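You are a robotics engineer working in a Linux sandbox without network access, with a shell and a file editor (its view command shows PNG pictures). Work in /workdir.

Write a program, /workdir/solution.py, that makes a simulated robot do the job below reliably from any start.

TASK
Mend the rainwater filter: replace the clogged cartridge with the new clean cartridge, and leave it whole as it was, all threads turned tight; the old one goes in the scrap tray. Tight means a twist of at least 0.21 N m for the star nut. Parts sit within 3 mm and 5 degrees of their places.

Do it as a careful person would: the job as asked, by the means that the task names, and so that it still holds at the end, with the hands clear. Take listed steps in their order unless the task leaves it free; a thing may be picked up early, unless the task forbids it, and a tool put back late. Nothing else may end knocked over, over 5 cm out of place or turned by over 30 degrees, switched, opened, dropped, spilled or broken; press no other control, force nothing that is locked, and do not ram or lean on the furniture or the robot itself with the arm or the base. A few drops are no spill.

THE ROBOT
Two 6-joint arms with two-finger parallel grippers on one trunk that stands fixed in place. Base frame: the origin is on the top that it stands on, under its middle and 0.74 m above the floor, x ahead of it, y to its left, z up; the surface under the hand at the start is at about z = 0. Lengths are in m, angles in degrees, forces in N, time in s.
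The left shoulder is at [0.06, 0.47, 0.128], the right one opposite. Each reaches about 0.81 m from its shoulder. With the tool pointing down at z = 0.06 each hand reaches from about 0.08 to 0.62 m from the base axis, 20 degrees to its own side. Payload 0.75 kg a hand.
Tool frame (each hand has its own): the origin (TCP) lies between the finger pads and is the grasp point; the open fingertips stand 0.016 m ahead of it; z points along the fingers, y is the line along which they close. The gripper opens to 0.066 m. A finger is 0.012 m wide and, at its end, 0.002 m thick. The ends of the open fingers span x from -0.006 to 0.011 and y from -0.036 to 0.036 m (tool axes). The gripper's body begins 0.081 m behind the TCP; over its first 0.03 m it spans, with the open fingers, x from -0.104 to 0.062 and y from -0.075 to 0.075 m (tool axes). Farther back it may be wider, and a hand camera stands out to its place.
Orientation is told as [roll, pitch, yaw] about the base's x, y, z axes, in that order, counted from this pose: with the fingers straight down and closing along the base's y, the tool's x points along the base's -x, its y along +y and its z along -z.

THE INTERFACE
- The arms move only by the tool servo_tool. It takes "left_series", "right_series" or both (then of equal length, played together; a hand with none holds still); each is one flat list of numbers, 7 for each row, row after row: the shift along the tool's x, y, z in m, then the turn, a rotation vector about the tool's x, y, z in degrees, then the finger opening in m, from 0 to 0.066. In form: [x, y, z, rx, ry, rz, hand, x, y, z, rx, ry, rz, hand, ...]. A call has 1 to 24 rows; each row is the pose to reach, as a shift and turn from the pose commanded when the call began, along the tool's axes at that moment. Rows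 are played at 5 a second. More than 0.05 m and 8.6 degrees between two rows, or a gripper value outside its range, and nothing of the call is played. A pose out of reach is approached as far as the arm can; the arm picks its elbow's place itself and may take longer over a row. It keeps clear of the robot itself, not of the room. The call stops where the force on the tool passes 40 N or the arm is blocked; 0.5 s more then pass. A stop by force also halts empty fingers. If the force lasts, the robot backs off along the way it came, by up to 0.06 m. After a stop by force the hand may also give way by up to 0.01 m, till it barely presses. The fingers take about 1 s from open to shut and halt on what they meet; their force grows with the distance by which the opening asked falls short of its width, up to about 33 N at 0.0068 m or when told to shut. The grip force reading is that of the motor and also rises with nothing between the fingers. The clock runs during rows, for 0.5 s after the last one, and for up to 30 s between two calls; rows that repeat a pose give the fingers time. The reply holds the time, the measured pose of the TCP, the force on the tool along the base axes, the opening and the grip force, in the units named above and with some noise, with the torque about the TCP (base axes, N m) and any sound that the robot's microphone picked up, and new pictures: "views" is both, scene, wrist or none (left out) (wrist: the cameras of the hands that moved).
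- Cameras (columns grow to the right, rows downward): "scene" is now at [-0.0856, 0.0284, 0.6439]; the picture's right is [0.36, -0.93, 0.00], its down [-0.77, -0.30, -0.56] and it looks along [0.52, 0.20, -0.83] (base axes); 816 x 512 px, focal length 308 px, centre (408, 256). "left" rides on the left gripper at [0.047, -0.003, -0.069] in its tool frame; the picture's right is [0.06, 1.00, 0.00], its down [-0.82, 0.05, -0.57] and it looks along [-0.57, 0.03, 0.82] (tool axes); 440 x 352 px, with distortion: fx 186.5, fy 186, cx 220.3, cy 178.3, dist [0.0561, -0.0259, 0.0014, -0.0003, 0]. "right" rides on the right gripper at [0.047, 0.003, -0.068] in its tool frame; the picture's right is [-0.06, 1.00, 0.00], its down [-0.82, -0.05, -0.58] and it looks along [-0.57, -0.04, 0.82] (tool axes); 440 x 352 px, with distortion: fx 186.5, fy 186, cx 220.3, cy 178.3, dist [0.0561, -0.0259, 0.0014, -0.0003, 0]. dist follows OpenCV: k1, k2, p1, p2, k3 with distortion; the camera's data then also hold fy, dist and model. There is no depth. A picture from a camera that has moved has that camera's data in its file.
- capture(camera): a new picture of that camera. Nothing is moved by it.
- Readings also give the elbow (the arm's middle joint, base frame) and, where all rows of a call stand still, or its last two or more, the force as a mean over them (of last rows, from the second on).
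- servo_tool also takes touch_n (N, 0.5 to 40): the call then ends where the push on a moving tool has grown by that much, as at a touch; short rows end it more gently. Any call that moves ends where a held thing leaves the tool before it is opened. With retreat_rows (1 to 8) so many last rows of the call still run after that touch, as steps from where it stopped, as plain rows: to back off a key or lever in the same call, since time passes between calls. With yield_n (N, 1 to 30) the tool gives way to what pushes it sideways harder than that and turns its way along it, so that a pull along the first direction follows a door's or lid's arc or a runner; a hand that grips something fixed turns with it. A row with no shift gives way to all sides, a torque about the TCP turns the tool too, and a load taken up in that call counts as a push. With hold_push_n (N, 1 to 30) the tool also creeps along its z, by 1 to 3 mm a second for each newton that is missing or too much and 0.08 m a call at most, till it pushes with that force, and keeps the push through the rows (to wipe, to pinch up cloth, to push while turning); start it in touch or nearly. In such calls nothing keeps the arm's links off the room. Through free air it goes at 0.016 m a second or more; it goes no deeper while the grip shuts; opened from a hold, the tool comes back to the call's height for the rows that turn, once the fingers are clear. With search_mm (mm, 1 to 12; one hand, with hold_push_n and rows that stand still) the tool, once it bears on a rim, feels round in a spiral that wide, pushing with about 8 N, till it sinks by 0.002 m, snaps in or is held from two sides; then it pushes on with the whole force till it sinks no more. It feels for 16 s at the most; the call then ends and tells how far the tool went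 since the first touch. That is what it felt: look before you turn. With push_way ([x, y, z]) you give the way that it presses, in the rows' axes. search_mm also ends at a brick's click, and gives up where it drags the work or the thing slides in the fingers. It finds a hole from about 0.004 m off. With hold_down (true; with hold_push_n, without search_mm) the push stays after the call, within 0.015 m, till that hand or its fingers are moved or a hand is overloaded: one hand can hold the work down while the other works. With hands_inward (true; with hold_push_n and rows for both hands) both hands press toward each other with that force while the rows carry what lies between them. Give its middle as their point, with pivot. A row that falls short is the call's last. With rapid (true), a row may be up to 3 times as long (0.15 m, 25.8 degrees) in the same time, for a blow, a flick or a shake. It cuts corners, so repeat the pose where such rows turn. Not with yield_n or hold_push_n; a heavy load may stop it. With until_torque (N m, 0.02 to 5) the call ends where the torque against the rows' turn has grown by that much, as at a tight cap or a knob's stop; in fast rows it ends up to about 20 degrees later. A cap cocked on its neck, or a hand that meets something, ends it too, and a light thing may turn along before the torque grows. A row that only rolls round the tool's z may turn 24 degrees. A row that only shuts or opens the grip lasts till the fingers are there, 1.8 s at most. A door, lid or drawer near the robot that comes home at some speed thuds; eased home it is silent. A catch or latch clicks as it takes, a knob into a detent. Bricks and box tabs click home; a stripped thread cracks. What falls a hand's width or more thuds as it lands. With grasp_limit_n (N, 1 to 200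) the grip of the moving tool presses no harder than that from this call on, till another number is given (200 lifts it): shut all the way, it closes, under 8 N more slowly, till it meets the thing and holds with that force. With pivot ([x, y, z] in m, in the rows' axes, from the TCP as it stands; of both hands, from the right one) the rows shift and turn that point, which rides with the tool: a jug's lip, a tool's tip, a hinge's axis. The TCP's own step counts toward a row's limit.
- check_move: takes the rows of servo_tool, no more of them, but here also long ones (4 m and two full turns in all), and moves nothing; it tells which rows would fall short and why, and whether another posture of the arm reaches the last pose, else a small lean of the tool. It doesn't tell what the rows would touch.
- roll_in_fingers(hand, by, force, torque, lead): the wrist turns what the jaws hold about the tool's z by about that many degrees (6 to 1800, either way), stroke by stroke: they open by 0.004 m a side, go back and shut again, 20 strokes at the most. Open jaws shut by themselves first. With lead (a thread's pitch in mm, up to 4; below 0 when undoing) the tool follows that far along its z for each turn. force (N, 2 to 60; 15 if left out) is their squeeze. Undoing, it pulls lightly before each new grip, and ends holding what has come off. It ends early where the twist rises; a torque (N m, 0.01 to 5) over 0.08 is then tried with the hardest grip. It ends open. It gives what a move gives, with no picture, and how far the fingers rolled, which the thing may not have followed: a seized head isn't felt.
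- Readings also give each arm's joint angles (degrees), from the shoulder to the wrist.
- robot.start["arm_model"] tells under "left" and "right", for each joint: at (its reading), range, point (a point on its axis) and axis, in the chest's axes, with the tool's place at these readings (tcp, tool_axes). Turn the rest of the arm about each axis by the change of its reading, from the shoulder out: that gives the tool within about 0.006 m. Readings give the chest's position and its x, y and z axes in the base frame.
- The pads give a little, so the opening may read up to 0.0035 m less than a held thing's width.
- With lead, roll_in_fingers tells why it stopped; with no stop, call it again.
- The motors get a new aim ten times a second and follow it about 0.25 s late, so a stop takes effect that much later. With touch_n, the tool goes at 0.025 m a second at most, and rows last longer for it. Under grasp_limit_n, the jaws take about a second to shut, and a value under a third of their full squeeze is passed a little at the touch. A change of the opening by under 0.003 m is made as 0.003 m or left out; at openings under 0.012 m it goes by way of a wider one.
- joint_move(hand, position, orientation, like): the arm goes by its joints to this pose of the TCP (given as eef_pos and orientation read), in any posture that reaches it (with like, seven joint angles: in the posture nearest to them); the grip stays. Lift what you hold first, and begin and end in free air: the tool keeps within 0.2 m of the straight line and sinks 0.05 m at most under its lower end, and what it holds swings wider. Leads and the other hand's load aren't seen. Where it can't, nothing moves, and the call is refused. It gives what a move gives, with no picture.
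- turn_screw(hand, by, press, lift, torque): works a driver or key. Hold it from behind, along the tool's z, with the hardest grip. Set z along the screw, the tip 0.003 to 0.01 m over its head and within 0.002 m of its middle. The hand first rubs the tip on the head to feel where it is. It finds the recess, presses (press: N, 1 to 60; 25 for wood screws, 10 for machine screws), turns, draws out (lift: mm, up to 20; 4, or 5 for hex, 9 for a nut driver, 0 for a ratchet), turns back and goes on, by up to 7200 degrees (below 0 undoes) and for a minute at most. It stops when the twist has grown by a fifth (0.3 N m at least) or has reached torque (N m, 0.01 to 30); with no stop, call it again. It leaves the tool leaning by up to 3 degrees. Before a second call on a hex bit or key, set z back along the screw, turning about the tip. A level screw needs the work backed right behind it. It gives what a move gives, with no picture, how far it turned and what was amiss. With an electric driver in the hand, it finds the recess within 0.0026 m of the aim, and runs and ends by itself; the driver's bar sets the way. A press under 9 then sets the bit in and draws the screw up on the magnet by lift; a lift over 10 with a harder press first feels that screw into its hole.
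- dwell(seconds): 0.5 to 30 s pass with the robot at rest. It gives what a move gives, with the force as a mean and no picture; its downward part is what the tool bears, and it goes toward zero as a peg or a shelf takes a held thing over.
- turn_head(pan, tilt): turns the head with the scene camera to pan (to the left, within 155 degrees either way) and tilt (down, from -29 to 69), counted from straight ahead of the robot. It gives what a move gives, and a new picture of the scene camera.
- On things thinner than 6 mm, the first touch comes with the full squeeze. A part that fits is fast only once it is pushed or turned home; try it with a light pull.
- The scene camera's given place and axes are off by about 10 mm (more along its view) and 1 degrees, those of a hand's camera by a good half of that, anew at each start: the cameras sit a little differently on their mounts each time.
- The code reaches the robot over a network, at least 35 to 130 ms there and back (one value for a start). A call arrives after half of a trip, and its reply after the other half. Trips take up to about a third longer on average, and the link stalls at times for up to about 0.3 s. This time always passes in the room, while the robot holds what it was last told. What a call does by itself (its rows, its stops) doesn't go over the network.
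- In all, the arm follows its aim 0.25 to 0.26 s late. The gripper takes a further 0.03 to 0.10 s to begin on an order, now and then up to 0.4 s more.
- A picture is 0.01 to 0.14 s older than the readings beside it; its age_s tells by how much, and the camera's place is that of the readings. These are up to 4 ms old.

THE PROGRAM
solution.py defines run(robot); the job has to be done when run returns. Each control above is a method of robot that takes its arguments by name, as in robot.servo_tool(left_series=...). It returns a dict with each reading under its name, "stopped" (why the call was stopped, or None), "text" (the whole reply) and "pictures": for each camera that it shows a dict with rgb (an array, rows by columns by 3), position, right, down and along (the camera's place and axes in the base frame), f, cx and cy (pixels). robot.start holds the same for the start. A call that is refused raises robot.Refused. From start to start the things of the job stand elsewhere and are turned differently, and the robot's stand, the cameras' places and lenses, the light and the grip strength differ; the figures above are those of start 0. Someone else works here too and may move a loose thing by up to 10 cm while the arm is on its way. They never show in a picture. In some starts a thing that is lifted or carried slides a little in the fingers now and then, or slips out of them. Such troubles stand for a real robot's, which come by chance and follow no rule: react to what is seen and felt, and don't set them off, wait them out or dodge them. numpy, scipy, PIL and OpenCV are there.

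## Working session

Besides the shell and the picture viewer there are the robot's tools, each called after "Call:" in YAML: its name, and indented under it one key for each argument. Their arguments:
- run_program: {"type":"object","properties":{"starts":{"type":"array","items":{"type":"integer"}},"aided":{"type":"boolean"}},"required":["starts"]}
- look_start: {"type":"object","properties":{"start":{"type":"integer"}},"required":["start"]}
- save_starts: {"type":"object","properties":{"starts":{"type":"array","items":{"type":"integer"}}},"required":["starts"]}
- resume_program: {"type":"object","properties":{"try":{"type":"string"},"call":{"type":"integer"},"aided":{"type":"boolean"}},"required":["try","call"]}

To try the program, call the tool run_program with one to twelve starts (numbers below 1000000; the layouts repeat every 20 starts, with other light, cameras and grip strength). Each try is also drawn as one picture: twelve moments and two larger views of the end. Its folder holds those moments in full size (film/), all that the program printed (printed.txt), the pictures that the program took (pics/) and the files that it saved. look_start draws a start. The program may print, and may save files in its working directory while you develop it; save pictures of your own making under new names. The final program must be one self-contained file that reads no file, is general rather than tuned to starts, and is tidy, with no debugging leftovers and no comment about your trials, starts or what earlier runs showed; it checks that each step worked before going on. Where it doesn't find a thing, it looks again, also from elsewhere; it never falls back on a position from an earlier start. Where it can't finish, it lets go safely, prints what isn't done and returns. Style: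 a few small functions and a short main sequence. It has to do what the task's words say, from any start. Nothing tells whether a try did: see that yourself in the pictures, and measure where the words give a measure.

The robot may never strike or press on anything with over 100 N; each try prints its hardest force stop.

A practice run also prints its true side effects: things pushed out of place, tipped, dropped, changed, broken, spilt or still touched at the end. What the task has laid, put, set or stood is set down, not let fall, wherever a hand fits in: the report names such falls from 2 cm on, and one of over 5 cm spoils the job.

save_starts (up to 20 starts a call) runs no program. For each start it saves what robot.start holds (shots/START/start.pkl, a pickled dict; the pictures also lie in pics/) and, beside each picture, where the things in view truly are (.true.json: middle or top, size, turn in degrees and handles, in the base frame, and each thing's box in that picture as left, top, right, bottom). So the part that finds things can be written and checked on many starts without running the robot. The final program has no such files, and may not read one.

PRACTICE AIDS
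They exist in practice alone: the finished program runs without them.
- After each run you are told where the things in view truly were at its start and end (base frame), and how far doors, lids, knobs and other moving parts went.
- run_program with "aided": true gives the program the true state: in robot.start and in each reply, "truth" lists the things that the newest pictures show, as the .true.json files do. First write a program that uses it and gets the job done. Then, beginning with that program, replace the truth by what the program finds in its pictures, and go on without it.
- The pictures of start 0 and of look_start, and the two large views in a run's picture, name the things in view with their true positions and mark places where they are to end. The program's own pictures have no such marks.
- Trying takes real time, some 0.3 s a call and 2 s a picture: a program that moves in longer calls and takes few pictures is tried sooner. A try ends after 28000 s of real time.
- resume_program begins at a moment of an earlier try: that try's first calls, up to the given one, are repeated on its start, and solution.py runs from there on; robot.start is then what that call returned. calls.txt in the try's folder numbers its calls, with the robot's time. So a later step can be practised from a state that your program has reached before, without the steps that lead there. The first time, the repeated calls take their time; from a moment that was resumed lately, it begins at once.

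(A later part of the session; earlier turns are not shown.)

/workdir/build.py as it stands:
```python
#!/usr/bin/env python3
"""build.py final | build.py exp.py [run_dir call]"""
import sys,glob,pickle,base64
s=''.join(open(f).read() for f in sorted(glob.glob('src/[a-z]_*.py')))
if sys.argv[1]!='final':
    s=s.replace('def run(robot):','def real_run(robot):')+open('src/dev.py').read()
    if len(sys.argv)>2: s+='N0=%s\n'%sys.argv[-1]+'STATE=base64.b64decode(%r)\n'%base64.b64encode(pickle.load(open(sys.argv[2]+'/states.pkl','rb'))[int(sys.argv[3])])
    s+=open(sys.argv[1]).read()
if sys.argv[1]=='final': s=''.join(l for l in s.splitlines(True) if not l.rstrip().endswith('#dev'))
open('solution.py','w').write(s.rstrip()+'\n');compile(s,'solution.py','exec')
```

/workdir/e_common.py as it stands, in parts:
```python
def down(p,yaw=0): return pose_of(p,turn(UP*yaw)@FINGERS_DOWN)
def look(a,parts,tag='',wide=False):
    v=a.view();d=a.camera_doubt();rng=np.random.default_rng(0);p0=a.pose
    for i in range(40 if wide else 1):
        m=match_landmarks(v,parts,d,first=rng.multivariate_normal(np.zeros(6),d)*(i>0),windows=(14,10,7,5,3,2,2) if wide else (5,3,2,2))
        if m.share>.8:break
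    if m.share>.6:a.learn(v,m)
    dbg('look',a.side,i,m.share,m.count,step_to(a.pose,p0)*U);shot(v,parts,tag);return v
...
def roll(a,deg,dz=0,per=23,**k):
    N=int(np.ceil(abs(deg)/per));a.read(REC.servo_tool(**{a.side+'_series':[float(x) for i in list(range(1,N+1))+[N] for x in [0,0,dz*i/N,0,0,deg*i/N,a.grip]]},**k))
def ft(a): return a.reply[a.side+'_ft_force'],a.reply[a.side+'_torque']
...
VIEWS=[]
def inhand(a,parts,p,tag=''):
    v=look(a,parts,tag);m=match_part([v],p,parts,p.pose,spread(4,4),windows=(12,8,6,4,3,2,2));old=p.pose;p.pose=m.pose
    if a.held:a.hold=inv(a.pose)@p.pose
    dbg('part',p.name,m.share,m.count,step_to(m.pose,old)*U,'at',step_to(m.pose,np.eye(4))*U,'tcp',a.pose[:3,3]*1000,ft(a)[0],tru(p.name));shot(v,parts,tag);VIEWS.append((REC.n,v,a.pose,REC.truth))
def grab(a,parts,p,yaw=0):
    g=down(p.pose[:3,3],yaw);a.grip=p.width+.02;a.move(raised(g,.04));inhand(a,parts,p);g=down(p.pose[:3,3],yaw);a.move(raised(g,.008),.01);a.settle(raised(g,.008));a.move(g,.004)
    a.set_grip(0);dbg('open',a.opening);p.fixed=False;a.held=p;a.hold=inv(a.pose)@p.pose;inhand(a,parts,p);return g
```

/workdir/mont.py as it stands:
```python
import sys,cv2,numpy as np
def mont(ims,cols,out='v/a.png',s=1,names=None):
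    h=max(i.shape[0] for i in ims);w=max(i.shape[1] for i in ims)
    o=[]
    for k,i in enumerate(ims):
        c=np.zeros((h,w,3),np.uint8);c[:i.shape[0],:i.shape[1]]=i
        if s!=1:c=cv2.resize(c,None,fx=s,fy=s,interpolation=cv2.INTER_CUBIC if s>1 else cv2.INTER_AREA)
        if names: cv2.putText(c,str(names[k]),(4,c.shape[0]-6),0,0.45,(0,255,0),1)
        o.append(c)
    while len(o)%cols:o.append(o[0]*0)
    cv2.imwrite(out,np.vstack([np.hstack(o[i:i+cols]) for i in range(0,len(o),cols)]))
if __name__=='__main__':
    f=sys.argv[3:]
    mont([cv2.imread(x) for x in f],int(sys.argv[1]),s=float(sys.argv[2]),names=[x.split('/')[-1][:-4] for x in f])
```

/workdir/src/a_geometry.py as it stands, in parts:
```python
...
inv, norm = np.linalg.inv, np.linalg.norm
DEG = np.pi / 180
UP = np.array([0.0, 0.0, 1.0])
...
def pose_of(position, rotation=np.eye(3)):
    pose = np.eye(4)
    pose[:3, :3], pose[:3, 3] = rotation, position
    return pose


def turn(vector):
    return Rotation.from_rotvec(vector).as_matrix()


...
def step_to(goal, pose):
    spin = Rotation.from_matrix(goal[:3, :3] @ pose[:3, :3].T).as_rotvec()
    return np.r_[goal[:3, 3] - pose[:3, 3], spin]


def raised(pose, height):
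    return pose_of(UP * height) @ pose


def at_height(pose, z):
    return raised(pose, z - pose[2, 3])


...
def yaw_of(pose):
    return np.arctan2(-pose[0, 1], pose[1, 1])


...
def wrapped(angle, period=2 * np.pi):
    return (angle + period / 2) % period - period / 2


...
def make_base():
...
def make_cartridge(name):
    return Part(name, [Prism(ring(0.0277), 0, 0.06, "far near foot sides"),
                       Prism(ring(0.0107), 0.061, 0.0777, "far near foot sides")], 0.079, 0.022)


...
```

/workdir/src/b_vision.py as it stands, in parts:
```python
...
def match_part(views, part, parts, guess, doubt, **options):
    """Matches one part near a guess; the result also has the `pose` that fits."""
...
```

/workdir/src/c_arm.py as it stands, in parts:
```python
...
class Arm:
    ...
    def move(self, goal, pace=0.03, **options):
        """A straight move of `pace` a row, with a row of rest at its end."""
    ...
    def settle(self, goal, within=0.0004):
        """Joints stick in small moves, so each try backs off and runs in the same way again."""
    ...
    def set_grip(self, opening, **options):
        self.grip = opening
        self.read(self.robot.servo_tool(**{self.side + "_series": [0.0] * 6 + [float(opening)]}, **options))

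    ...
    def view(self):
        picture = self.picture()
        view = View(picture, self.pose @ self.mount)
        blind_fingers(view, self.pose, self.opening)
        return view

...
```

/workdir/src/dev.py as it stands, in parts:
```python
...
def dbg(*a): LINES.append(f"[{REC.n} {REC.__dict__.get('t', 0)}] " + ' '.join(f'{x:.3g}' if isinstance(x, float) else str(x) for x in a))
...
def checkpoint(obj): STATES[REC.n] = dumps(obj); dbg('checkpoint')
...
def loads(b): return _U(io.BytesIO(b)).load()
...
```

View /workdir/v/a.png

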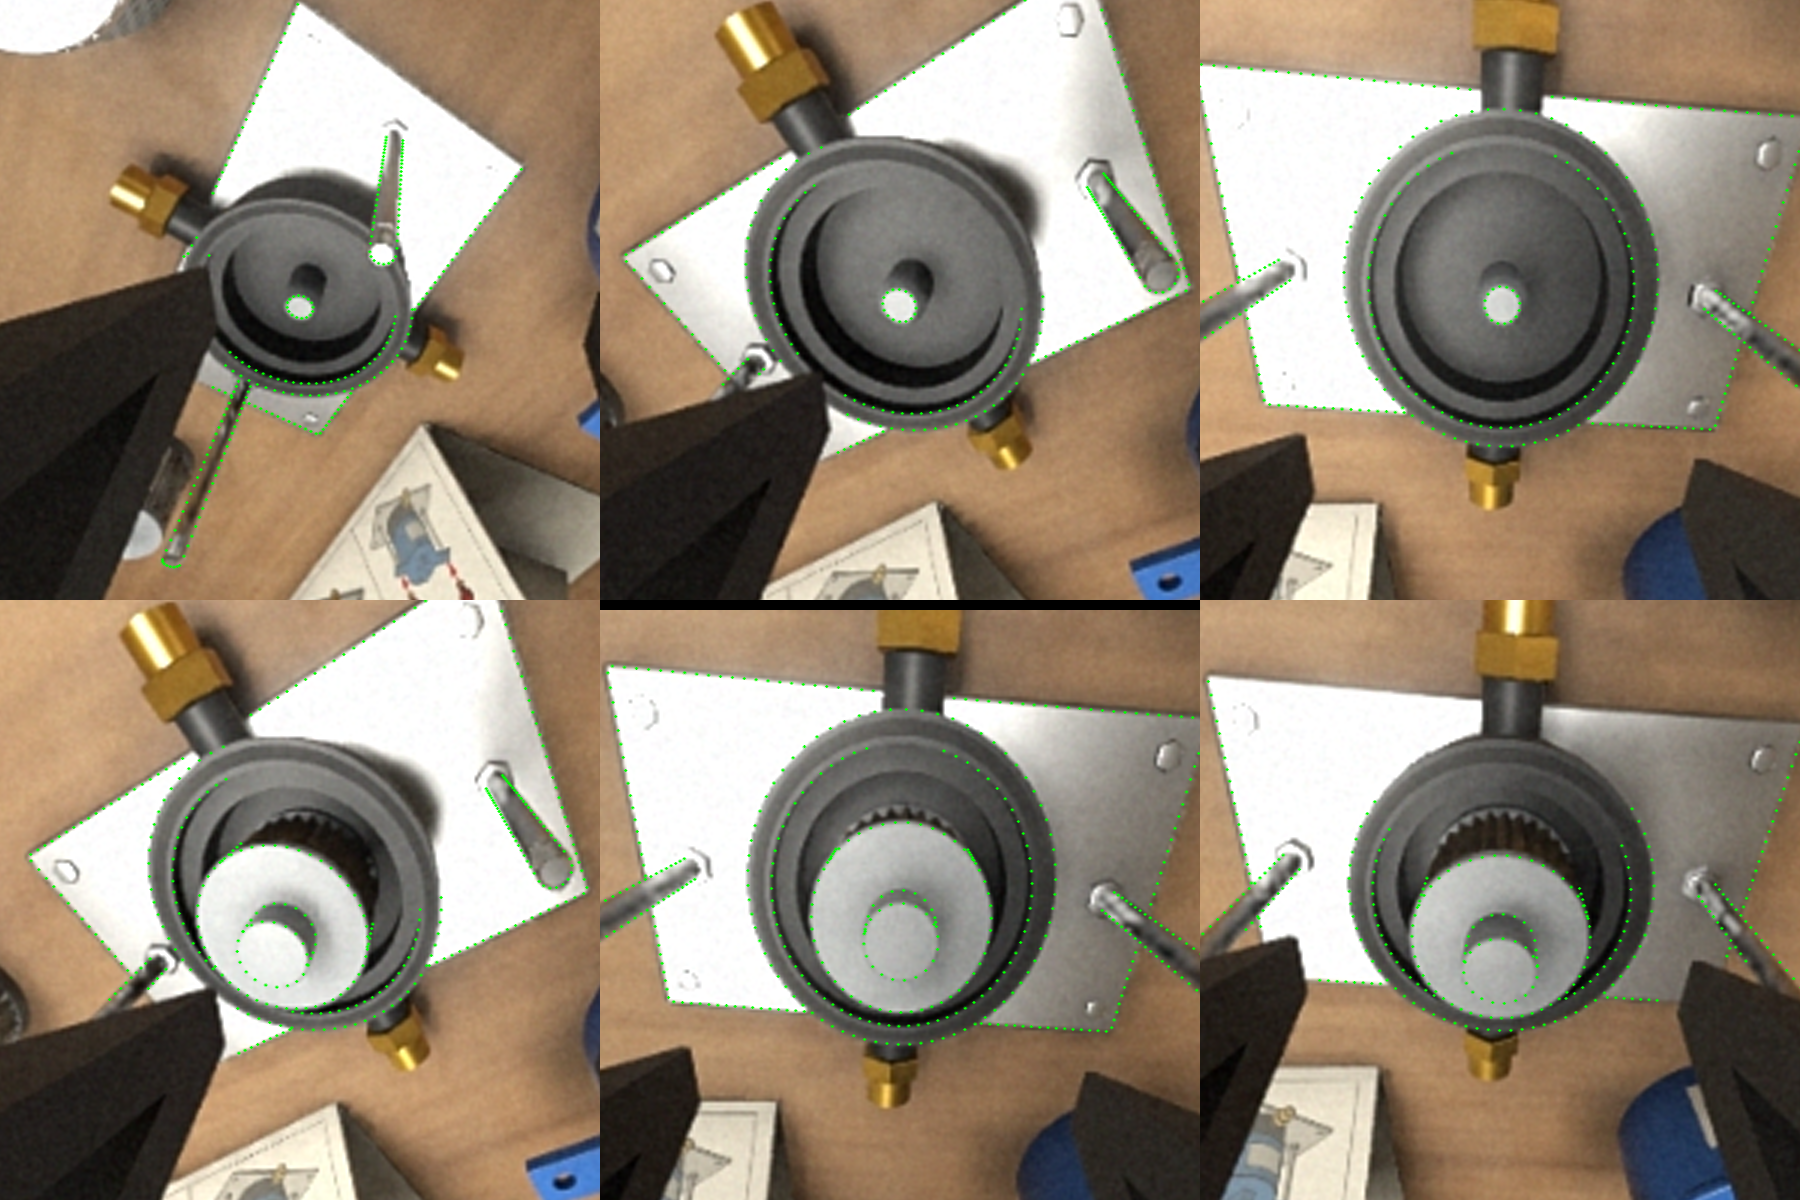

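View /workdir/runs/008_start0/film.png

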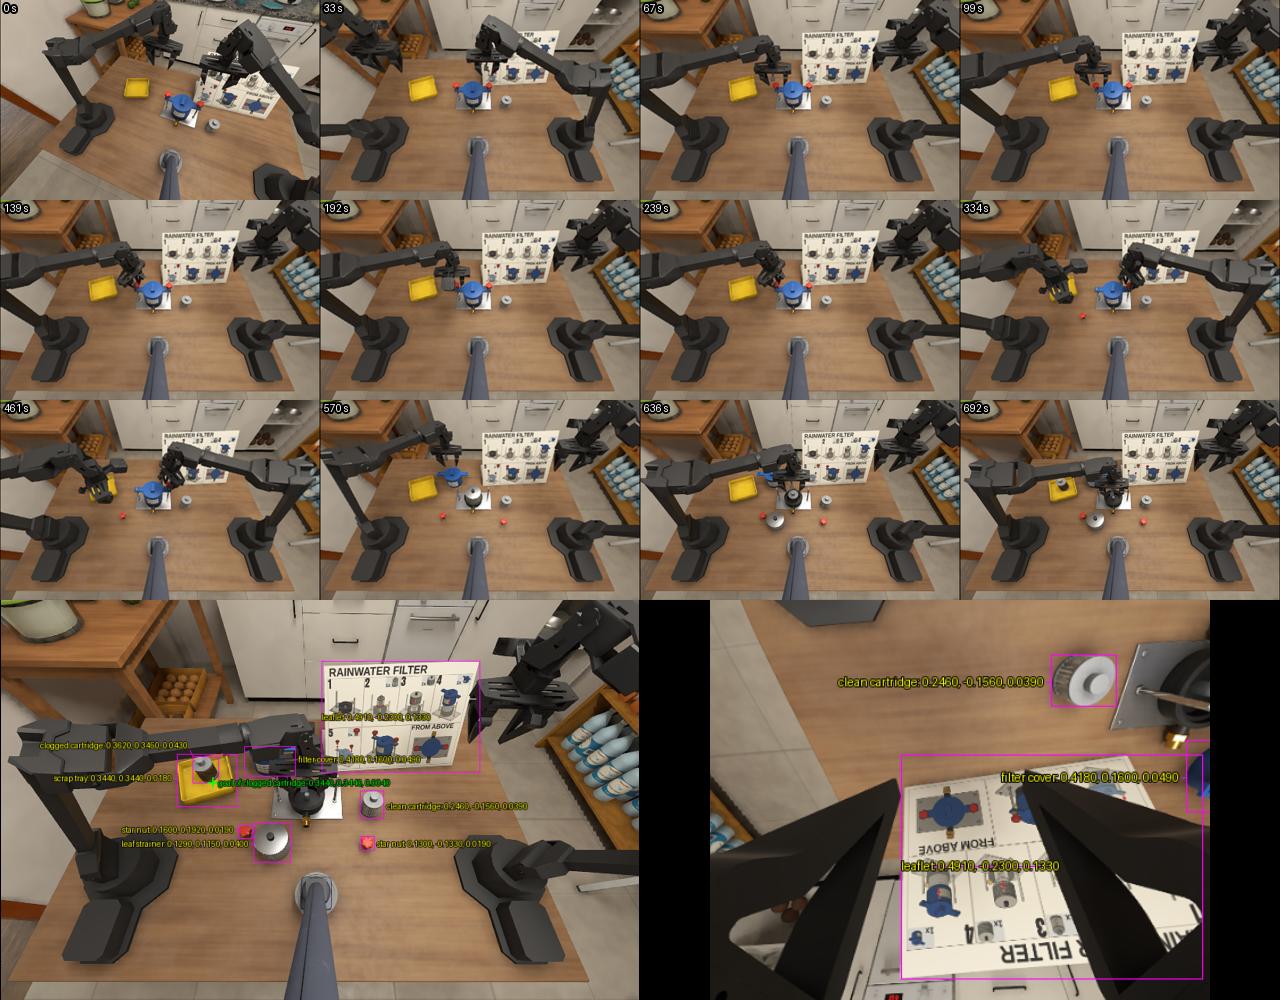

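```bash
cd /workdir && python - <<'E'
import cv2,glob,json
from mont import mont
best=[]
for s in range(20):
    for f in glob.glob(f'shots/{s}/pics/*.true.json'):
        for t in json.load(open(f)) if isinstance(json.load(open(f)),list) else json.load(open(f))['things']:
            if t['name']=='leaflet':
                b=t['box'];best.append(((b[2]-b[0])*(b[3]-b[1]),f,b))
best.sort(reverse=True)
ims=[]
for a,f,b in best[:12]:
    print(a,f,b)
im=cv2.imread('runs/008_start0/pics/555_scene.png');ims=[im[70:230,400:625]]
mont(ims,1,s=5)
E
cat > e6.py <<'E'
def insert(a,parts,p,clear,stages=()):
    a.move(at_height(p.seat,p.pose[2,3])@inv(a.hold));inhand(a,parts,p)
    a.move(raised(p.seat,clear+.004)@inv(a.hold),.01);inhand(a,parts,p)
    a.settle(raised(p.seat,clear+.004)@inv(a.hold),.0007);inhand(a,parts,p)
    for z in stages:
        a.move(raised(p.seat,z)@inv(a.hold),.003,touch_n=5);inhand(a,parts,p)
    a.move(raised(p.seat,-.006)@inv(a.hold),.002,touch_n=5);inhand(a,parts,p)
    a.set_grip(p.width+.02);a.held=None;a.move(raised(a.pose,.04),.01);inhand(a,parts,p);p.pose=p.seat;p.fixed=True
def experiment(robot):
    F,parts,A=S=loads(STATE);L,R=A
    parts[0].prisms=make_base().prisms
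    base,cover,nl,nr,st,old=parts
    for p,xy in ((cover,(.418,.16)),(nl,(.16,.192)),(nr,(.13,-.133)),(st,(.129,.115))):p.pose=pose_of([*xy,p.height]);p.fixed=False
    L.move(at_height(L.pose,.22));L.move(down([.25,.33,.29]))
    c=make_cartridge('clean');c.pose=pose_of([.246,-.156,c.height]);c.seat=pose_of(F+UP*(.014+c.height));parts.append(c)
    R.move(down([.246,-.156,.2]));g=grab(R,parts,c);R.move(at_height(g,.15),.01);R.move(down([.19,-.1,.15]));R.move(down([.19,.03,.15]))
    insert(R,parts,c,.031,(.02,.01));R.move(at_height(R.pose,.18));R.move(down([.25,-.33,.29]));checkpoint(S)
    L.move(down([.129,.115,.2]));g=grab(L,parts,st);L.move(at_height(g,.23),.01)
    insert(L,parts,st,.058,(.04,.016));L.move(at_height(L.pose,.22));checkpoint(S)
    L.move(down([.418,.16,.2]));g=grab(L,parts,cover);L.move(at_height(g,.245),.01);checkpoint(S)
    insert(L,parts,cover,.07,(.05,.02,.008));L.move(at_height(L.pose,.22));checkpoint(S)
E
cat e_common.py e6.py > e.py; ./build.py e.py runs/008_start0 503
```

```text
Traceback (most recent call last):
  File "<stdin>", line 8, in <module>
KeyError: 'box'
```

View /workdir/v/a.png

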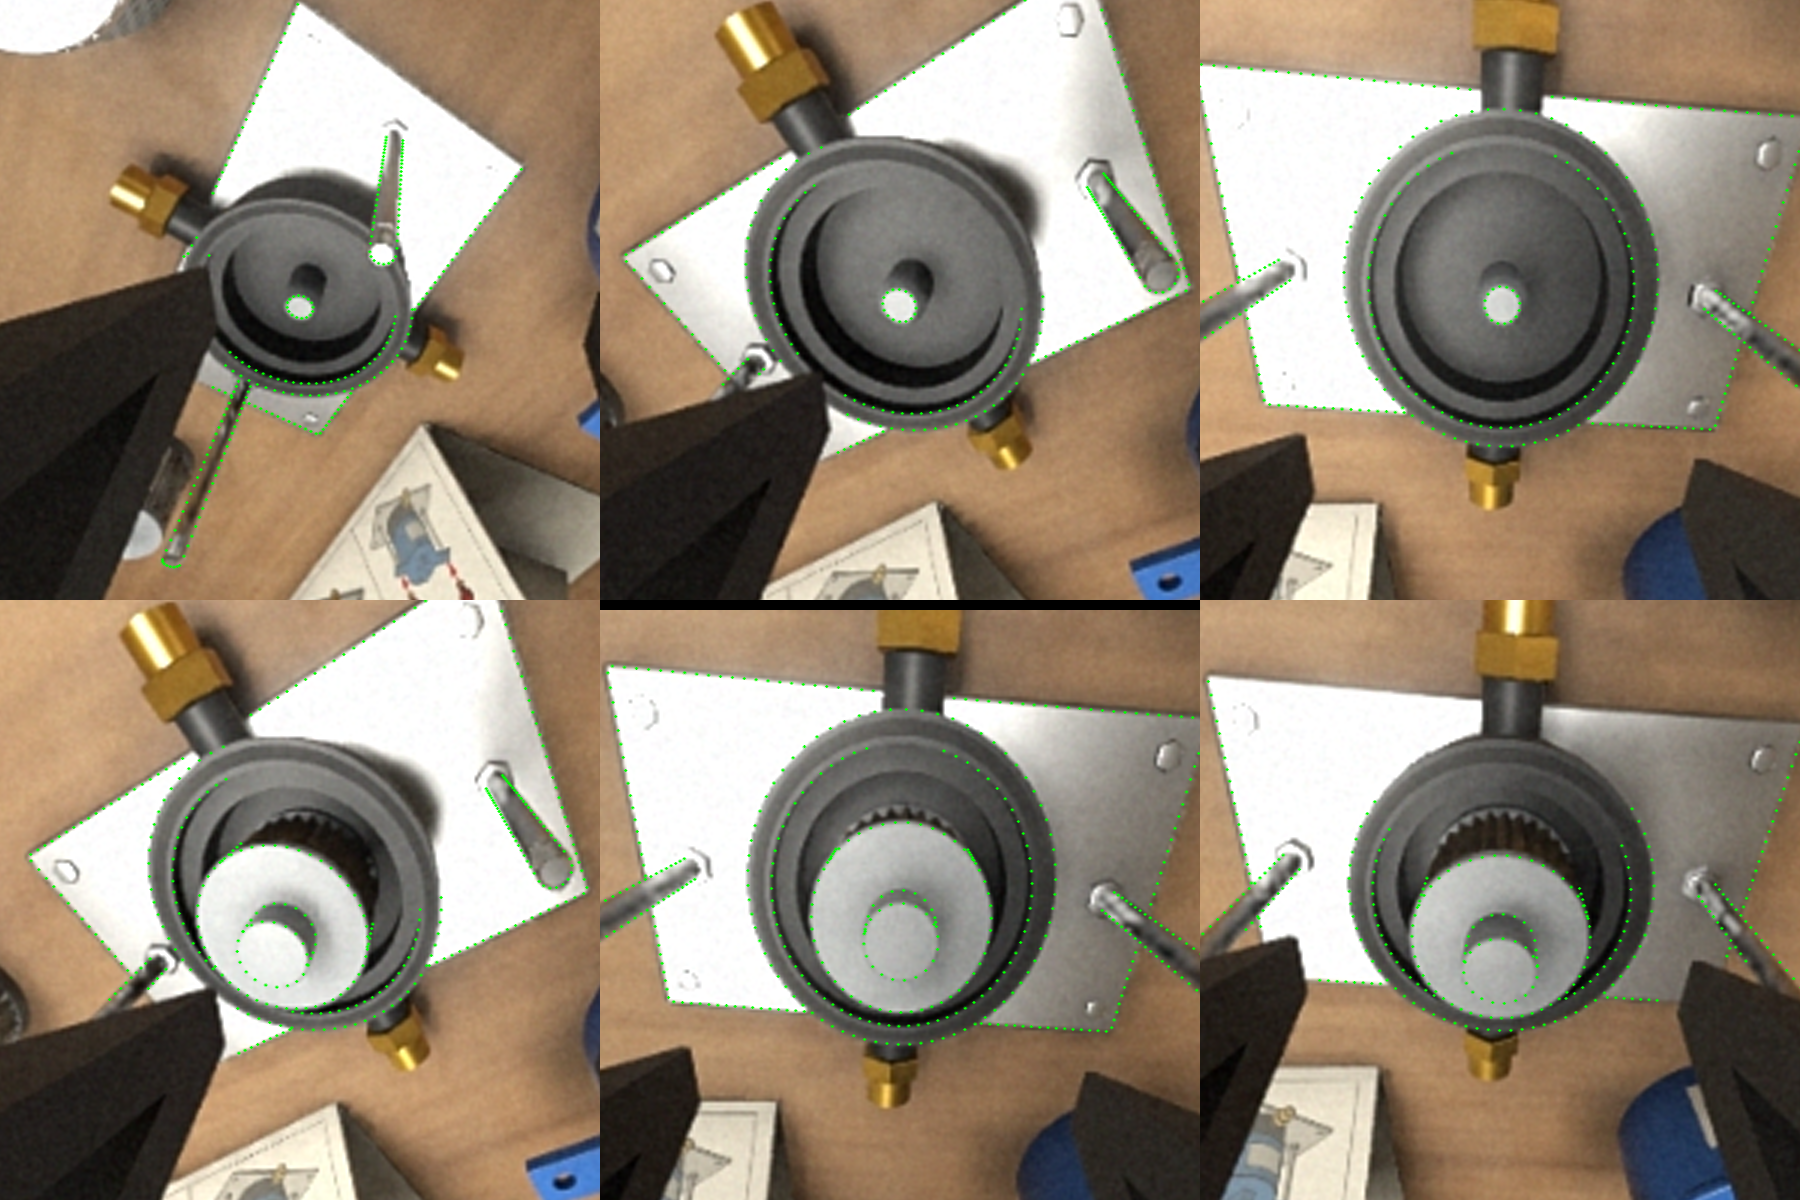

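Call:
resume_program:
  try: "runs/008_start0"
  call: 503
  aided: true

```text
start 0: the program ran to its end; ended at 837 s after 99 calls; force stops 0; side effects: none; picture: runs/009_start0/film.png
truly, at the start (base frame, m): clean cartridge middle [0.246, -0.156, 0.039], turned 179.0 degrees; filter cover middle [0.27, 0.03, 0.095], turned -90.0 degrees; star nut middle [0.27, 0.112, 0.143], turned -90.0 degrees; star nut middle [0.27, -0.052, 0.143], turned -90.0 degrees; scrap top [0.344, 0.344, 0.004], turned -69.0 degrees; leaflet middle [0.491, -0.23, 0.133], turned -86.0 degrees; scrap tray middle [0.344, 0.344, 0.018], turned -69.0 degrees
truly, at the end (base frame, m): filter cover middle [0.269, 0.031, 0.095], turned -90.0 degrees; star nut middle [0.16, 0.192, 0.019], turned 22.0 degrees; star nut middle [0.13, -0.133, 0.019], turned 20.0 degrees; clogged cartridge middle [0.362, 0.345, 0.043], turned -76.0 degrees; scrap top [0.344, 0.344, 0.004], turned -69.0 degrees; leaflet middle [0.491, -0.23, 0.133], turned -86.0 degrees; scrap tray middle [0.344, 0.344, 0.018], turned -69.0 degrees
```

```bash
cd /workdir; grep -v 'look ' runs/009_start0/dbg.txt | sed 's/; the commanded pose.*//; s/  */ /g' | cut -c1-250; python - <<'E'
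import cv2
from mont import mont
im=cv2.imread('runs/008_start0/pics/555_scene.png');ims=[im[70:230,400:625]]
mont(ims,1,s=5)
E
python -c "
import json;print(json.load(open('shots/0/pics/000_scene.true.json')))"
```

```text
[508 700.4] part clean 0.942 121 [-1.03 -0.2 -0.17 -0.36 -0.18 -0.05] at [ 244.97 -156.2 78.83 -0.36 -0.18 -0.05] tcp [ 249.45 -151.97 121.55] [1.6, 1.0, 3.8] [('clean cartridge', [0.246, -0.156, 0.039], 179.0, 0)]
[510 704.2] settle [ 0.73 0.77 3.82 0.32 -0.13 0.01]
[511 706.1] settle [ 0.35 0.35 0.2 -0.05 -0.22 -0.03]
[512 707.9] settle [-1.06 0.26 -0.21 -0.05 0.18 -0.14]
[513 709.8] settle [ 0.45 -1.58 0.22 0.03 -0.3 0.18]
[514 711.6] settle [-0.37 0.65 -0.52 -0.06 0.18 -0.04]
[516 714.4] open 0.0205
[517 714.4] part clean 0.882 85 [-0.19 0.22 0.74 0.14 -0.64 0.08] at [ 243.79 -157.16 78.2 -0.57 -0.58 0.11] tcp [ 242.98 -157.18 76.73] [-0.7, -1.5, 4.6] [('clean cartridge', [0.245, -0.156, 0.039], 179.0, 0)]
[522 721.9] part clean 0.894 85 [ 0.17 0.06 -0.04 -0.03 0.72 0.03] at [272.3 29.47 147.85 -0.45 0.82 -0.24] tcp [271.3 29.4 146.43] [-6.6, -14.4, -4.9] [('clean cartridge', [0.272, 0.029, 0.107], 178.0, 1)]
[524 723.8] part clean 0.941 68 [-0.04 0.06 0.12 -0.08 0.11 -0.11] at [269.87 30.66 120.73 -0.66 0.45 -0. ] tcp [268.93 30.52 119.18] [9.2, 18.4, 0.6] [('clean cartridge', [0.27, 0.03, 0.08], 179.0, 0)]
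[525 725.9] settle [ 1.22 0.44 2.18 0.14 0.25 -0.12]
[526 727.8] settle [-0.47 -0.42 -6.28 -0.55 0.04 0.26]
[527 729.6] settle [ 0.59 0.55 -0.03 -0.09 -0.27 -0.33]
[528 731.5] settle [-0.64 -0.51 3.21 0.33 0.37 0.12]
[529 733.4] settle [ 0.56 -0.25 -2.36 -0.24 -0.15 0.11]
[530 733.4] part clean 0.882 85 [-0.17 -0.14 0.11 0.23 -0.51 -0.01] at [269.07 30.14 130.72 0.49 -0.34 -0.16] tcp [268.31 30.17 129.06] [1.0, 3.1, 2.9] [('clean cartridge', [0.269, 0.03, 0.09], 178.0, 1)]
[532 735.8] part clean 0.922 64 [ 0.13 0.04 -0.09 -0.05 0.48 -0.05] at [270.6 30.23 113.87 0.21 0.45 -0.02] tcp [269.7 30.21 112.3 ] [0.7, 2.4, 3.4] [('clean cartridge', [0.271, 0.03, 0.074], 179.0, 1)]
[534 737.8] part clean 0.951 61 [-0.05 -0.03 -0. 0.04 -0.19 0. ] at [270.9 29.99 101.82 -0.13 0.14 0. ] tcp [270.05 30. 100.25] [1.7, 2.3, 2.2] [('clean cartridge', [0.271, 0.03, 0.062], 179.0, 0)]
[535 737.8] > servo_tool stopped in row 6 (right hand): the force on the tool changed by as much as was asked
[536 740.0] part clean 0.947 57 [-0.03 -0.04 0.08 0.11 -0.05 0.01] at [269.3 29.52 93.76 -0.25 -0.02 0.19] tcp [268.49 29.55 92.11] [-5.4, -9.1, -4.0] [('clean cartridge', [0.27, 0.029, 0.054], 179.0, 0)]
[539 743.0] part clean 0.894 94 [ 0.34 0.63 -0.49 0.84 -0.15 0.56] at [269.39 29.13 93.51 0.3 -0.09 0.55] tcp [269.45 29.43 135.77] [-2.3, -5.5, -4.0] [('clean cartridge', [0.27, 0.029, 0.053], 179.0, 0)]
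[541 748.0] checkpoint
[544 752.1] part strainer 0.975 81 [-0.58 0.04 0.05 0.69 -0.2 -0.52] at [128.42 115.04 81.05 0.69 -0.2 -0.52] tcp [130.32 115.76 120.39] [0.6, -1.4, 2.8] [('leaf strainer', [0.129, 0.115, 0.04], -90.0, 0)]
[546 756.0] settle [ 1.73 0.67 1.16 -0.27 -0.07 -0.33]
[547 757.9] settle [-1.04 0.29 0.76 0.43 -0.07 0.07]
[548 759.8] settle [-0.58 0.13 0.03 -0.46 0.02 0.17]
[549 761.6] settle [ 0.23 -0.05 -1.15 0.04 0.04 -0.23]
[551 764.3] open 0.0167
[552 764.3] part strainer 0.893 56 [ 0.64 -0.74 0.04 0.41 0.17 0. ] at [129. 114.39 80.79 1.17 -0.02 -0.57] tcp [128.54 114.55 80.32] [-1.4, -0.3, 6.7] [('leaf strainer', [0.129, 0.115, 0.04], -90.0, 0)]
[555 771.0] part strainer 0.839 56 [-0.03 0. -0.14 -0.17 -0.09 0. ] at [270.64 32.46 231.38 -0.17 0.19 -0.27] tcp [270.2 32.6 231.06] [-4.1, 9.9, -5.9] [('leaf strainer', [0.27, 0.032, 0.19], -90.0, 1)]
[557 773.4] part strainer 1 55 [ 0.06 -0.28 -0.35 0.25 -0.32 -0. ] at [269.48 28.53 173.34 0.38 0.22 -0.35] tcp [268.99 28.97 173.38] [7.1, -12.6, 1.7] [('leaf strainer', [0.268, 0.029, 0.132], -90.0, 1)]
[558 775.5] settle [ 0.83 -0.41 -0.04 0.01 0.2 -0.25]
[559 777.4] settle [-2.35 0.69 -1.43 -0.11 0.29 0.14]
[560 779.3] settle [ 0.85 0.46 1.1 -0.19 -0.4 -0.16]
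[561 781.1] settle [-0.43 -0.75 -0.3 0.28 0.3 0.25]
[562 783.0] settle [-0.13 0.44 0.62 -0.01 -0.29 -0.26]
[563 783.0] part strainer 0.927 55 [-0.05 -0.05 0.05 0.08 -0.06 -0. ] at [270.12 29.47 178.42 0.07 0.24 0.28] tcp [269.67 29.94 178.4 ] [0.4, -0.8, 2.9] [('leaf strainer', [0.269, 0.029, 0.137], -89.0, 1)]
[564 783.0] > servo_tool stopped in row 4 (left hand): the force on the tool changed by as much as was asked
[565 784.6] part strainer 0.945 55 [ 0.01 -0.03 0.01 0.07 0. -0. ] at [269.44 29.69 170.9 0.23 0.19 0.03] tcp [268.98 30.2 170.87] [2.3, -3.3, -0.8] [('leaf strainer', [0.269, 0.03, 0.13], -89.0, 1)]
[566 784.6] > servo_tool stopped in row 5 (left hand): the force on the tool changed by as much as was asked
[567 786.6] part strainer 0.929 56 [ 0.01 0.13 -0.02 -0.22 0.07 0. ] at [269.47 31.02 159.91 0.34 0.25 0.06] tcp [269. 31.4 159.9] [-0.1, 3.3, -1.4] [('leaf strainer', [0.269, 0.03, 0.119], -89.0, 1)]
[568 786.6] > servo_tool stopped in row 23 (left hand): the force on the tool changed by as much as was asked
[569 792.2] part strainer 0.893 56 [ 0.27 0.18 0.51 -1.2 1.33 -0.02] at [269.45 29.99 126.4 -1.7 1.03 -0.22] tcp [268.72 30.18 125.87] [-3.2, 8.1, -3.1] [('leaf strainer', [0.268, 0.029, 0.085], -90.0, 2)]
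[572 796.6] part strainer 0.929 85 [-0.43 -0.74 -9.94 1.68 -0.36 0.07] at [268.91 29.36 116.95 0.08 0.77 -0.13] tcp [269.49 29.39 168.38] [2.1, -2.4, -3.6] [('leaf strainer', [0.268, 0.029, 0.076], -89.0, 0)]
[573 798.2] checkpoint
[576 802.0] part cover 0.843 102 [ 1.52 1.25 0.42 -0.44 1.53 0.77] at [419.52 161.25 98.42 -0.44 1.53 0.77] tcp [417.26 158.47 138.29] [0.3, 0.0, 3.1] [('filter cover', [0.418, 0.16, 0.049], -90.0, 0)]
[578 805.7] settle [-0.34 -0.63 1.07 -0.14 -0.08 0.25]
[579 807.6] settle [-0.05 0.38 0.29 0.06 0.02 0.15]
[581 810.1] open 0.0195
[582 810.1] part cover 1 92 [-1.93 0.24 -0.09 0.52 -1.77 -0.52] at [417.59 161.49 98.33 0.07 -0.24 0.25] tcp [420.24 161.42 97.35] [-0.6, 0.9, 5.5] [('filter cover', [0.418, 0.161, 0.049], -90.0, 0)]
[583 814.2] checkpoint
[585 816.5] part cover 1 92 [-0.04 -0.02 0.04 0.06 -0.09 0.01] at [266.31 29.15 242.77 0.31 -0.13 -0.13] tcp [269.01 29.09 241.74] [-4.6, 11.9, -8.5] [('filter cover', [0.266, 0.03, 0.194], -90.0, 0)]
[587 818.2] part cover 0.989 92 [-0. 0.01 -0.05 -0.01 0. -0.02] at [272.01 28.78 214.81 0.44 0. 0.31] tcp [274.7 28.73 213.83] [7.4, -15.2, 3.2] [('filter cover', [0.272, 0.029, 0.166], -90.0, 0)]
[588 820.4] settle [ 0.22 -0.64 -1.16 0.46 -0.11 0.19]
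[589 822.3] settle [-0.07 -0.61 -1.09 -0.13 0.09 -0.3 ]
[590 822.3] part cover 1 92 [0.01 0. 0.02 0. 0.01 0.01] at [270.27 30.64 219.11 0.14 -0.12 0.34] tcp [272.96 30.59 218.12] [1.3, -1.8, 1.5] [('filter cover', [0.27, 0.031, 0.17], -90.0, 0)]
[591 822.3] > servo_tool stopped in row 3 (left hand): the force on the tool changed by as much as was asked
[592 823.8] part cover 1 92 [-0.02 0. 0.02 -0. -0.02 -0. ] at [269.87 29.47 210.95 0.09 0.08 0.08] tcp [272.57 29.4 209.92] [4.7, -11.1, 2.1] [('filter cover', [0.27, 0.03, 0.161], -90.0, 0)]
[594 828.2] part cover 0.989 92 [-0. 0.04 -0. -0.05 -0.03 0. ] at [270.13 29.66 160.56 -0.08 -0.09 -0.27] tcp [272.84 29.53 159.55] [4.8, -9.8, -1.7] [('filter cover', [0.27, 0.03, 0.112], -90.0, 0)]
[596 830.0] part cover 0.978 92 [-0.01 -0.01 -0. 0.02 -0.01 0. ] at [269.47 30.73 150.29 -0.08 -0.06 -0.09] tcp [272.19 30.63 149.28] [3.1, -6.2, 0.5] [('filter cover', [0.269, 0.031, 0.101], -90.0, 0)]
[597 830.0] > servo_tool stopped in row 5 (left hand): the force on the tool changed by as much as was asked
[598 832.1] part cover 0.989 87 [ 0.01 -0.05 -0.02 0.11 -0.04 0.03] at [269.08 31.14 144.28 0.06 -0.06 0.29] tcp [271.79 31.1 143.28] [-1.0, 3.3, -3.6] [('filter cover', [0.269, 0.031, 0.095], -90.0, 0)]
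[601 835.4] part cover 0.99 104 [-0.38 -0.27 -0.06 -0.27 -0.03 -0.06] at [269. 31.37 144.23 -0.1 0.01 0.23] tcp [273.28 31.28 190.1 ] [-0.8, 1.2, -4.0] [('filter cover', [0.269, 0.031, 0.095], -90.0, 0)]
[602 836.7] checkpoint
{'time_s': 0.0, 'things': [{'name': 'clean cartridge', 'centre': [0.246, -0.156, 0.039], 'size': [0.056, 0.056, 0.078], 'yaw': 179.0, 'tilt': 0, 'foot_top_z': [0.0, 0.078], 'box': [524, 304, 562, 340]}, {'name': 'filter cover', 'centre': [0.27, 0.03, 0.095], 'size': [0.19, 0.106, 0.098], 'yaw': -90.0, 'tilt': 0, 'foot_top_z': [0.046, 0.144], 'box': [419, 241, 514, 303]}, {'name': 'star nut', 'centre': [0.27, 0.112, 0.143], 'size': [0.031, 0.031, 0.038], 'yaw': -90.0, 'tilt': 0, 'foot_top_z': [0.124, 0.162], 'box': [420, 233, 437, 253]}, {'name': 'star nut', 'centre': [0.27, -0.052, 0.143], 'size': [0.031, 0.031, 0.038], 'yaw': -90.0, 'tilt': 0, 'foot_top_z': [0.124, 0.162], 'box': [502, 257, 521, 278]}, {'name': 'scrap', 'top': [0.344, 0.344, 0.004], 'size': [0.144, 0.144], 'yaw': -69.0}, {'name': 'leaflet', 'centre': [0.491, -0.23, 0.133], 'size': [0.42, 0.193, 0.265], 'yaw': -86.0, 'tilt': 0, 'foot_top_z': [0.0, 0.265], 'box': [492, 132, 766, 305]}, {'name': 'scrap tray', 'centre': [0.344, 0.344, 0.018], 'size': [0.15, 0.15, 0.035], 'yaw': -69.0, 'tilt': 0, 'foot_top_z': [0.0, 0.035], 'box': [316, 200, 380, 252]}]}
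```

View /workdir/v/a.png

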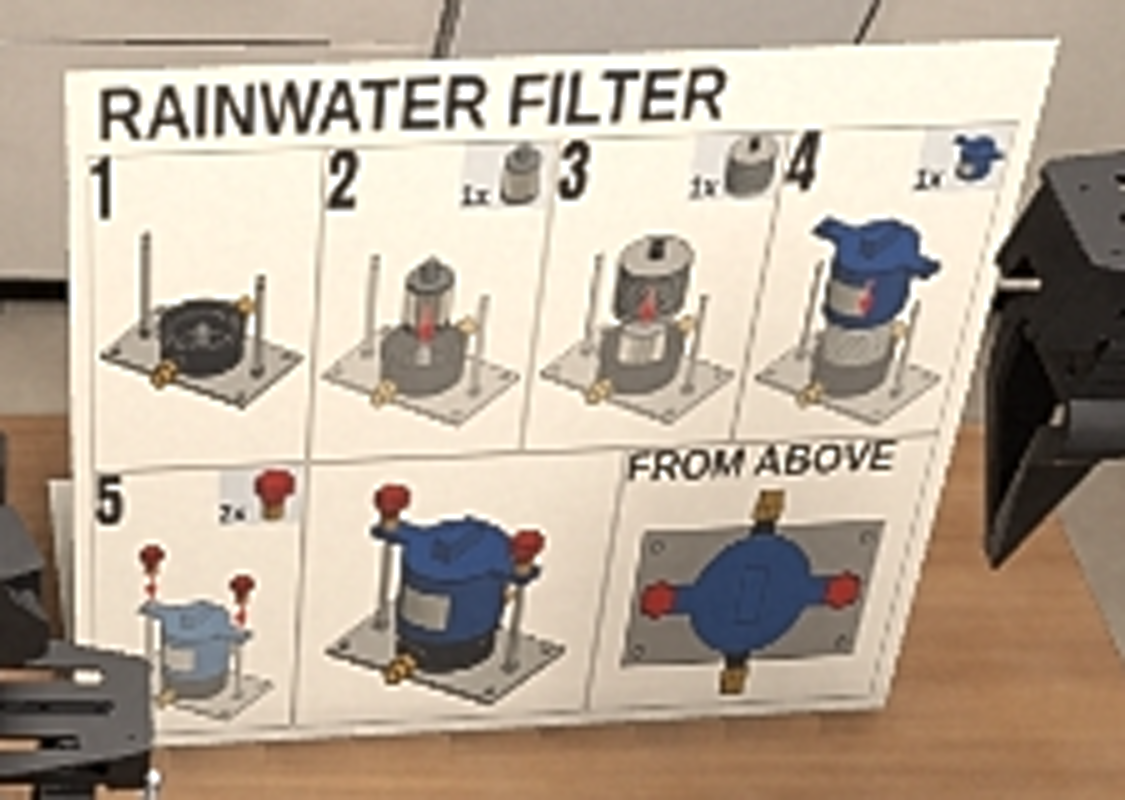

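```bash
cd /workdir
cat > e7.py <<'E'
def fit(a,parts,n,yaw0):
    a.move(down([*n.pose[:2,3],.2]));a.move(down([*n.pose[:2,3],.08]));look(a,parts)
    v=VIEWS and None
    ms=[match_part([a.view()],n,parts,n.pose@pose_of([0,0,0],turn(UP*y*DEG)),np.diag(np.r_[[.004]*2,.001,.01,.01,.3]**2)) for y in (0,30)];m=max(ms,key=lambda m:m.share);n.pose=m.pose;dbg('nut',m.share,yaw_of(n.pose)/DEG)
    n.pose=pose_of(n.pose[:3,3],turn(UP*wrapped(yaw_of(n.pose),np.pi/3)))
    g=grab(a,parts,n,yaw_of(n.pose));a.move(at_height(a.pose,.195),.01)
    a.move(down([*n.seat[:2,3],.195],yaw0*DEG/2));a.move(down([*n.seat[:2,3],.195],yaw0*DEG));inhand(a,parts,n)
    aim=lambda z:pose_of(n.seat[:3,3]+UP*z,turn(UP*yaw_of(n.pose)))@inv(a.hold)
    a.move(aim(.014),.005);inhand(a,parts,n);a.settle(aim(.014),.0007);inhand(a,parts,n)
    a.move(aim(.003),.0015,touch_n=6);inhand(a,parts,n)
    for i in range(14):
        z=a.pose[2,3];roll(a,240,.0008,until_torque=.12);stop=a.reply['stopped'];p=a.pose;dbg('turned',i,p[:3,3]*1000,yaw_of(p)/DEG,ft(a))
        if stop:break
        if i<3:
            inhand(a,parts,n);a.move(raised(p,.003));dbg('pull',step_to(a.pose,p)[2]*1000,ft(a));a.move(p)
        a.held=None;a.set_grip(.046);roll(a,-240);a.settle(down(n.seat[:3,3]+UP*max(0,.008-(i+1)*.00083),yaw0*DEG),.0007);a.set_grip(0);dbg('grip',a.opening,ft(a))
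def experiment(robot):
    F,parts,A=S=loads(STATE);L,R=A
    base,cover,nl,nr,st,old,new=parts
    fit(L,parts,nl,60);checkpoint(S)
    for i in range(8):
        roll(L,3,per=3);dbg('tight',yaw_of(L.pose)/DEG,L.opening,ft(L))
    inhand(L,parts,nl)
E
cat e_common.py e7.py > e.py; ./build.py e.py runs/009_start0 602
```

```text
(no output)
```

Call:
resume_program:
  try: "runs/009_start0"
  call: 602
  aided: true

```text
start 0: the program ran to its end; ended at 1044 s after 116 calls; force stops 0; side effects: filter nut0 is still touched; picture: runs/010_start0/film.png
truly, at the start (base frame, m): clean cartridge middle [0.246, -0.156, 0.039], turned 179.0 degrees; filter cover middle [0.27, 0.03, 0.095], turned -90.0 degrees; star nut middle [0.27, 0.112, 0.143], turned -90.0 degrees; star nut middle [0.27, -0.052, 0.143], turned -90.0 degrees; scrap top [0.344, 0.344, 0.004], turned -69.0 degrees; leaflet middle [0.491, -0.23, 0.133], turned -86.0 degrees; scrap tray middle [0.344, 0.344, 0.018], turned -69.0 degrees
truly, at the end (base frame, m): filter cover middle [0.269, 0.03, 0.098], turned -90.0 degrees; star nut middle [0.27, 0.112, 0.142], turned 56.0 degrees; star nut middle [0.13, -0.133, 0.019], turned 20.0 degrees; clogged cartridge middle [0.362, 0.345, 0.043], turned -76.0 degrees; scrap top [0.344, 0.344, 0.004], turned -69.0 degrees; scrap tray middle [0.344, 0.344, 0.018], turned -69.0 degrees; leaflet middle [0.491, -0.23, 0.133], turned -86.0 degrees
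```

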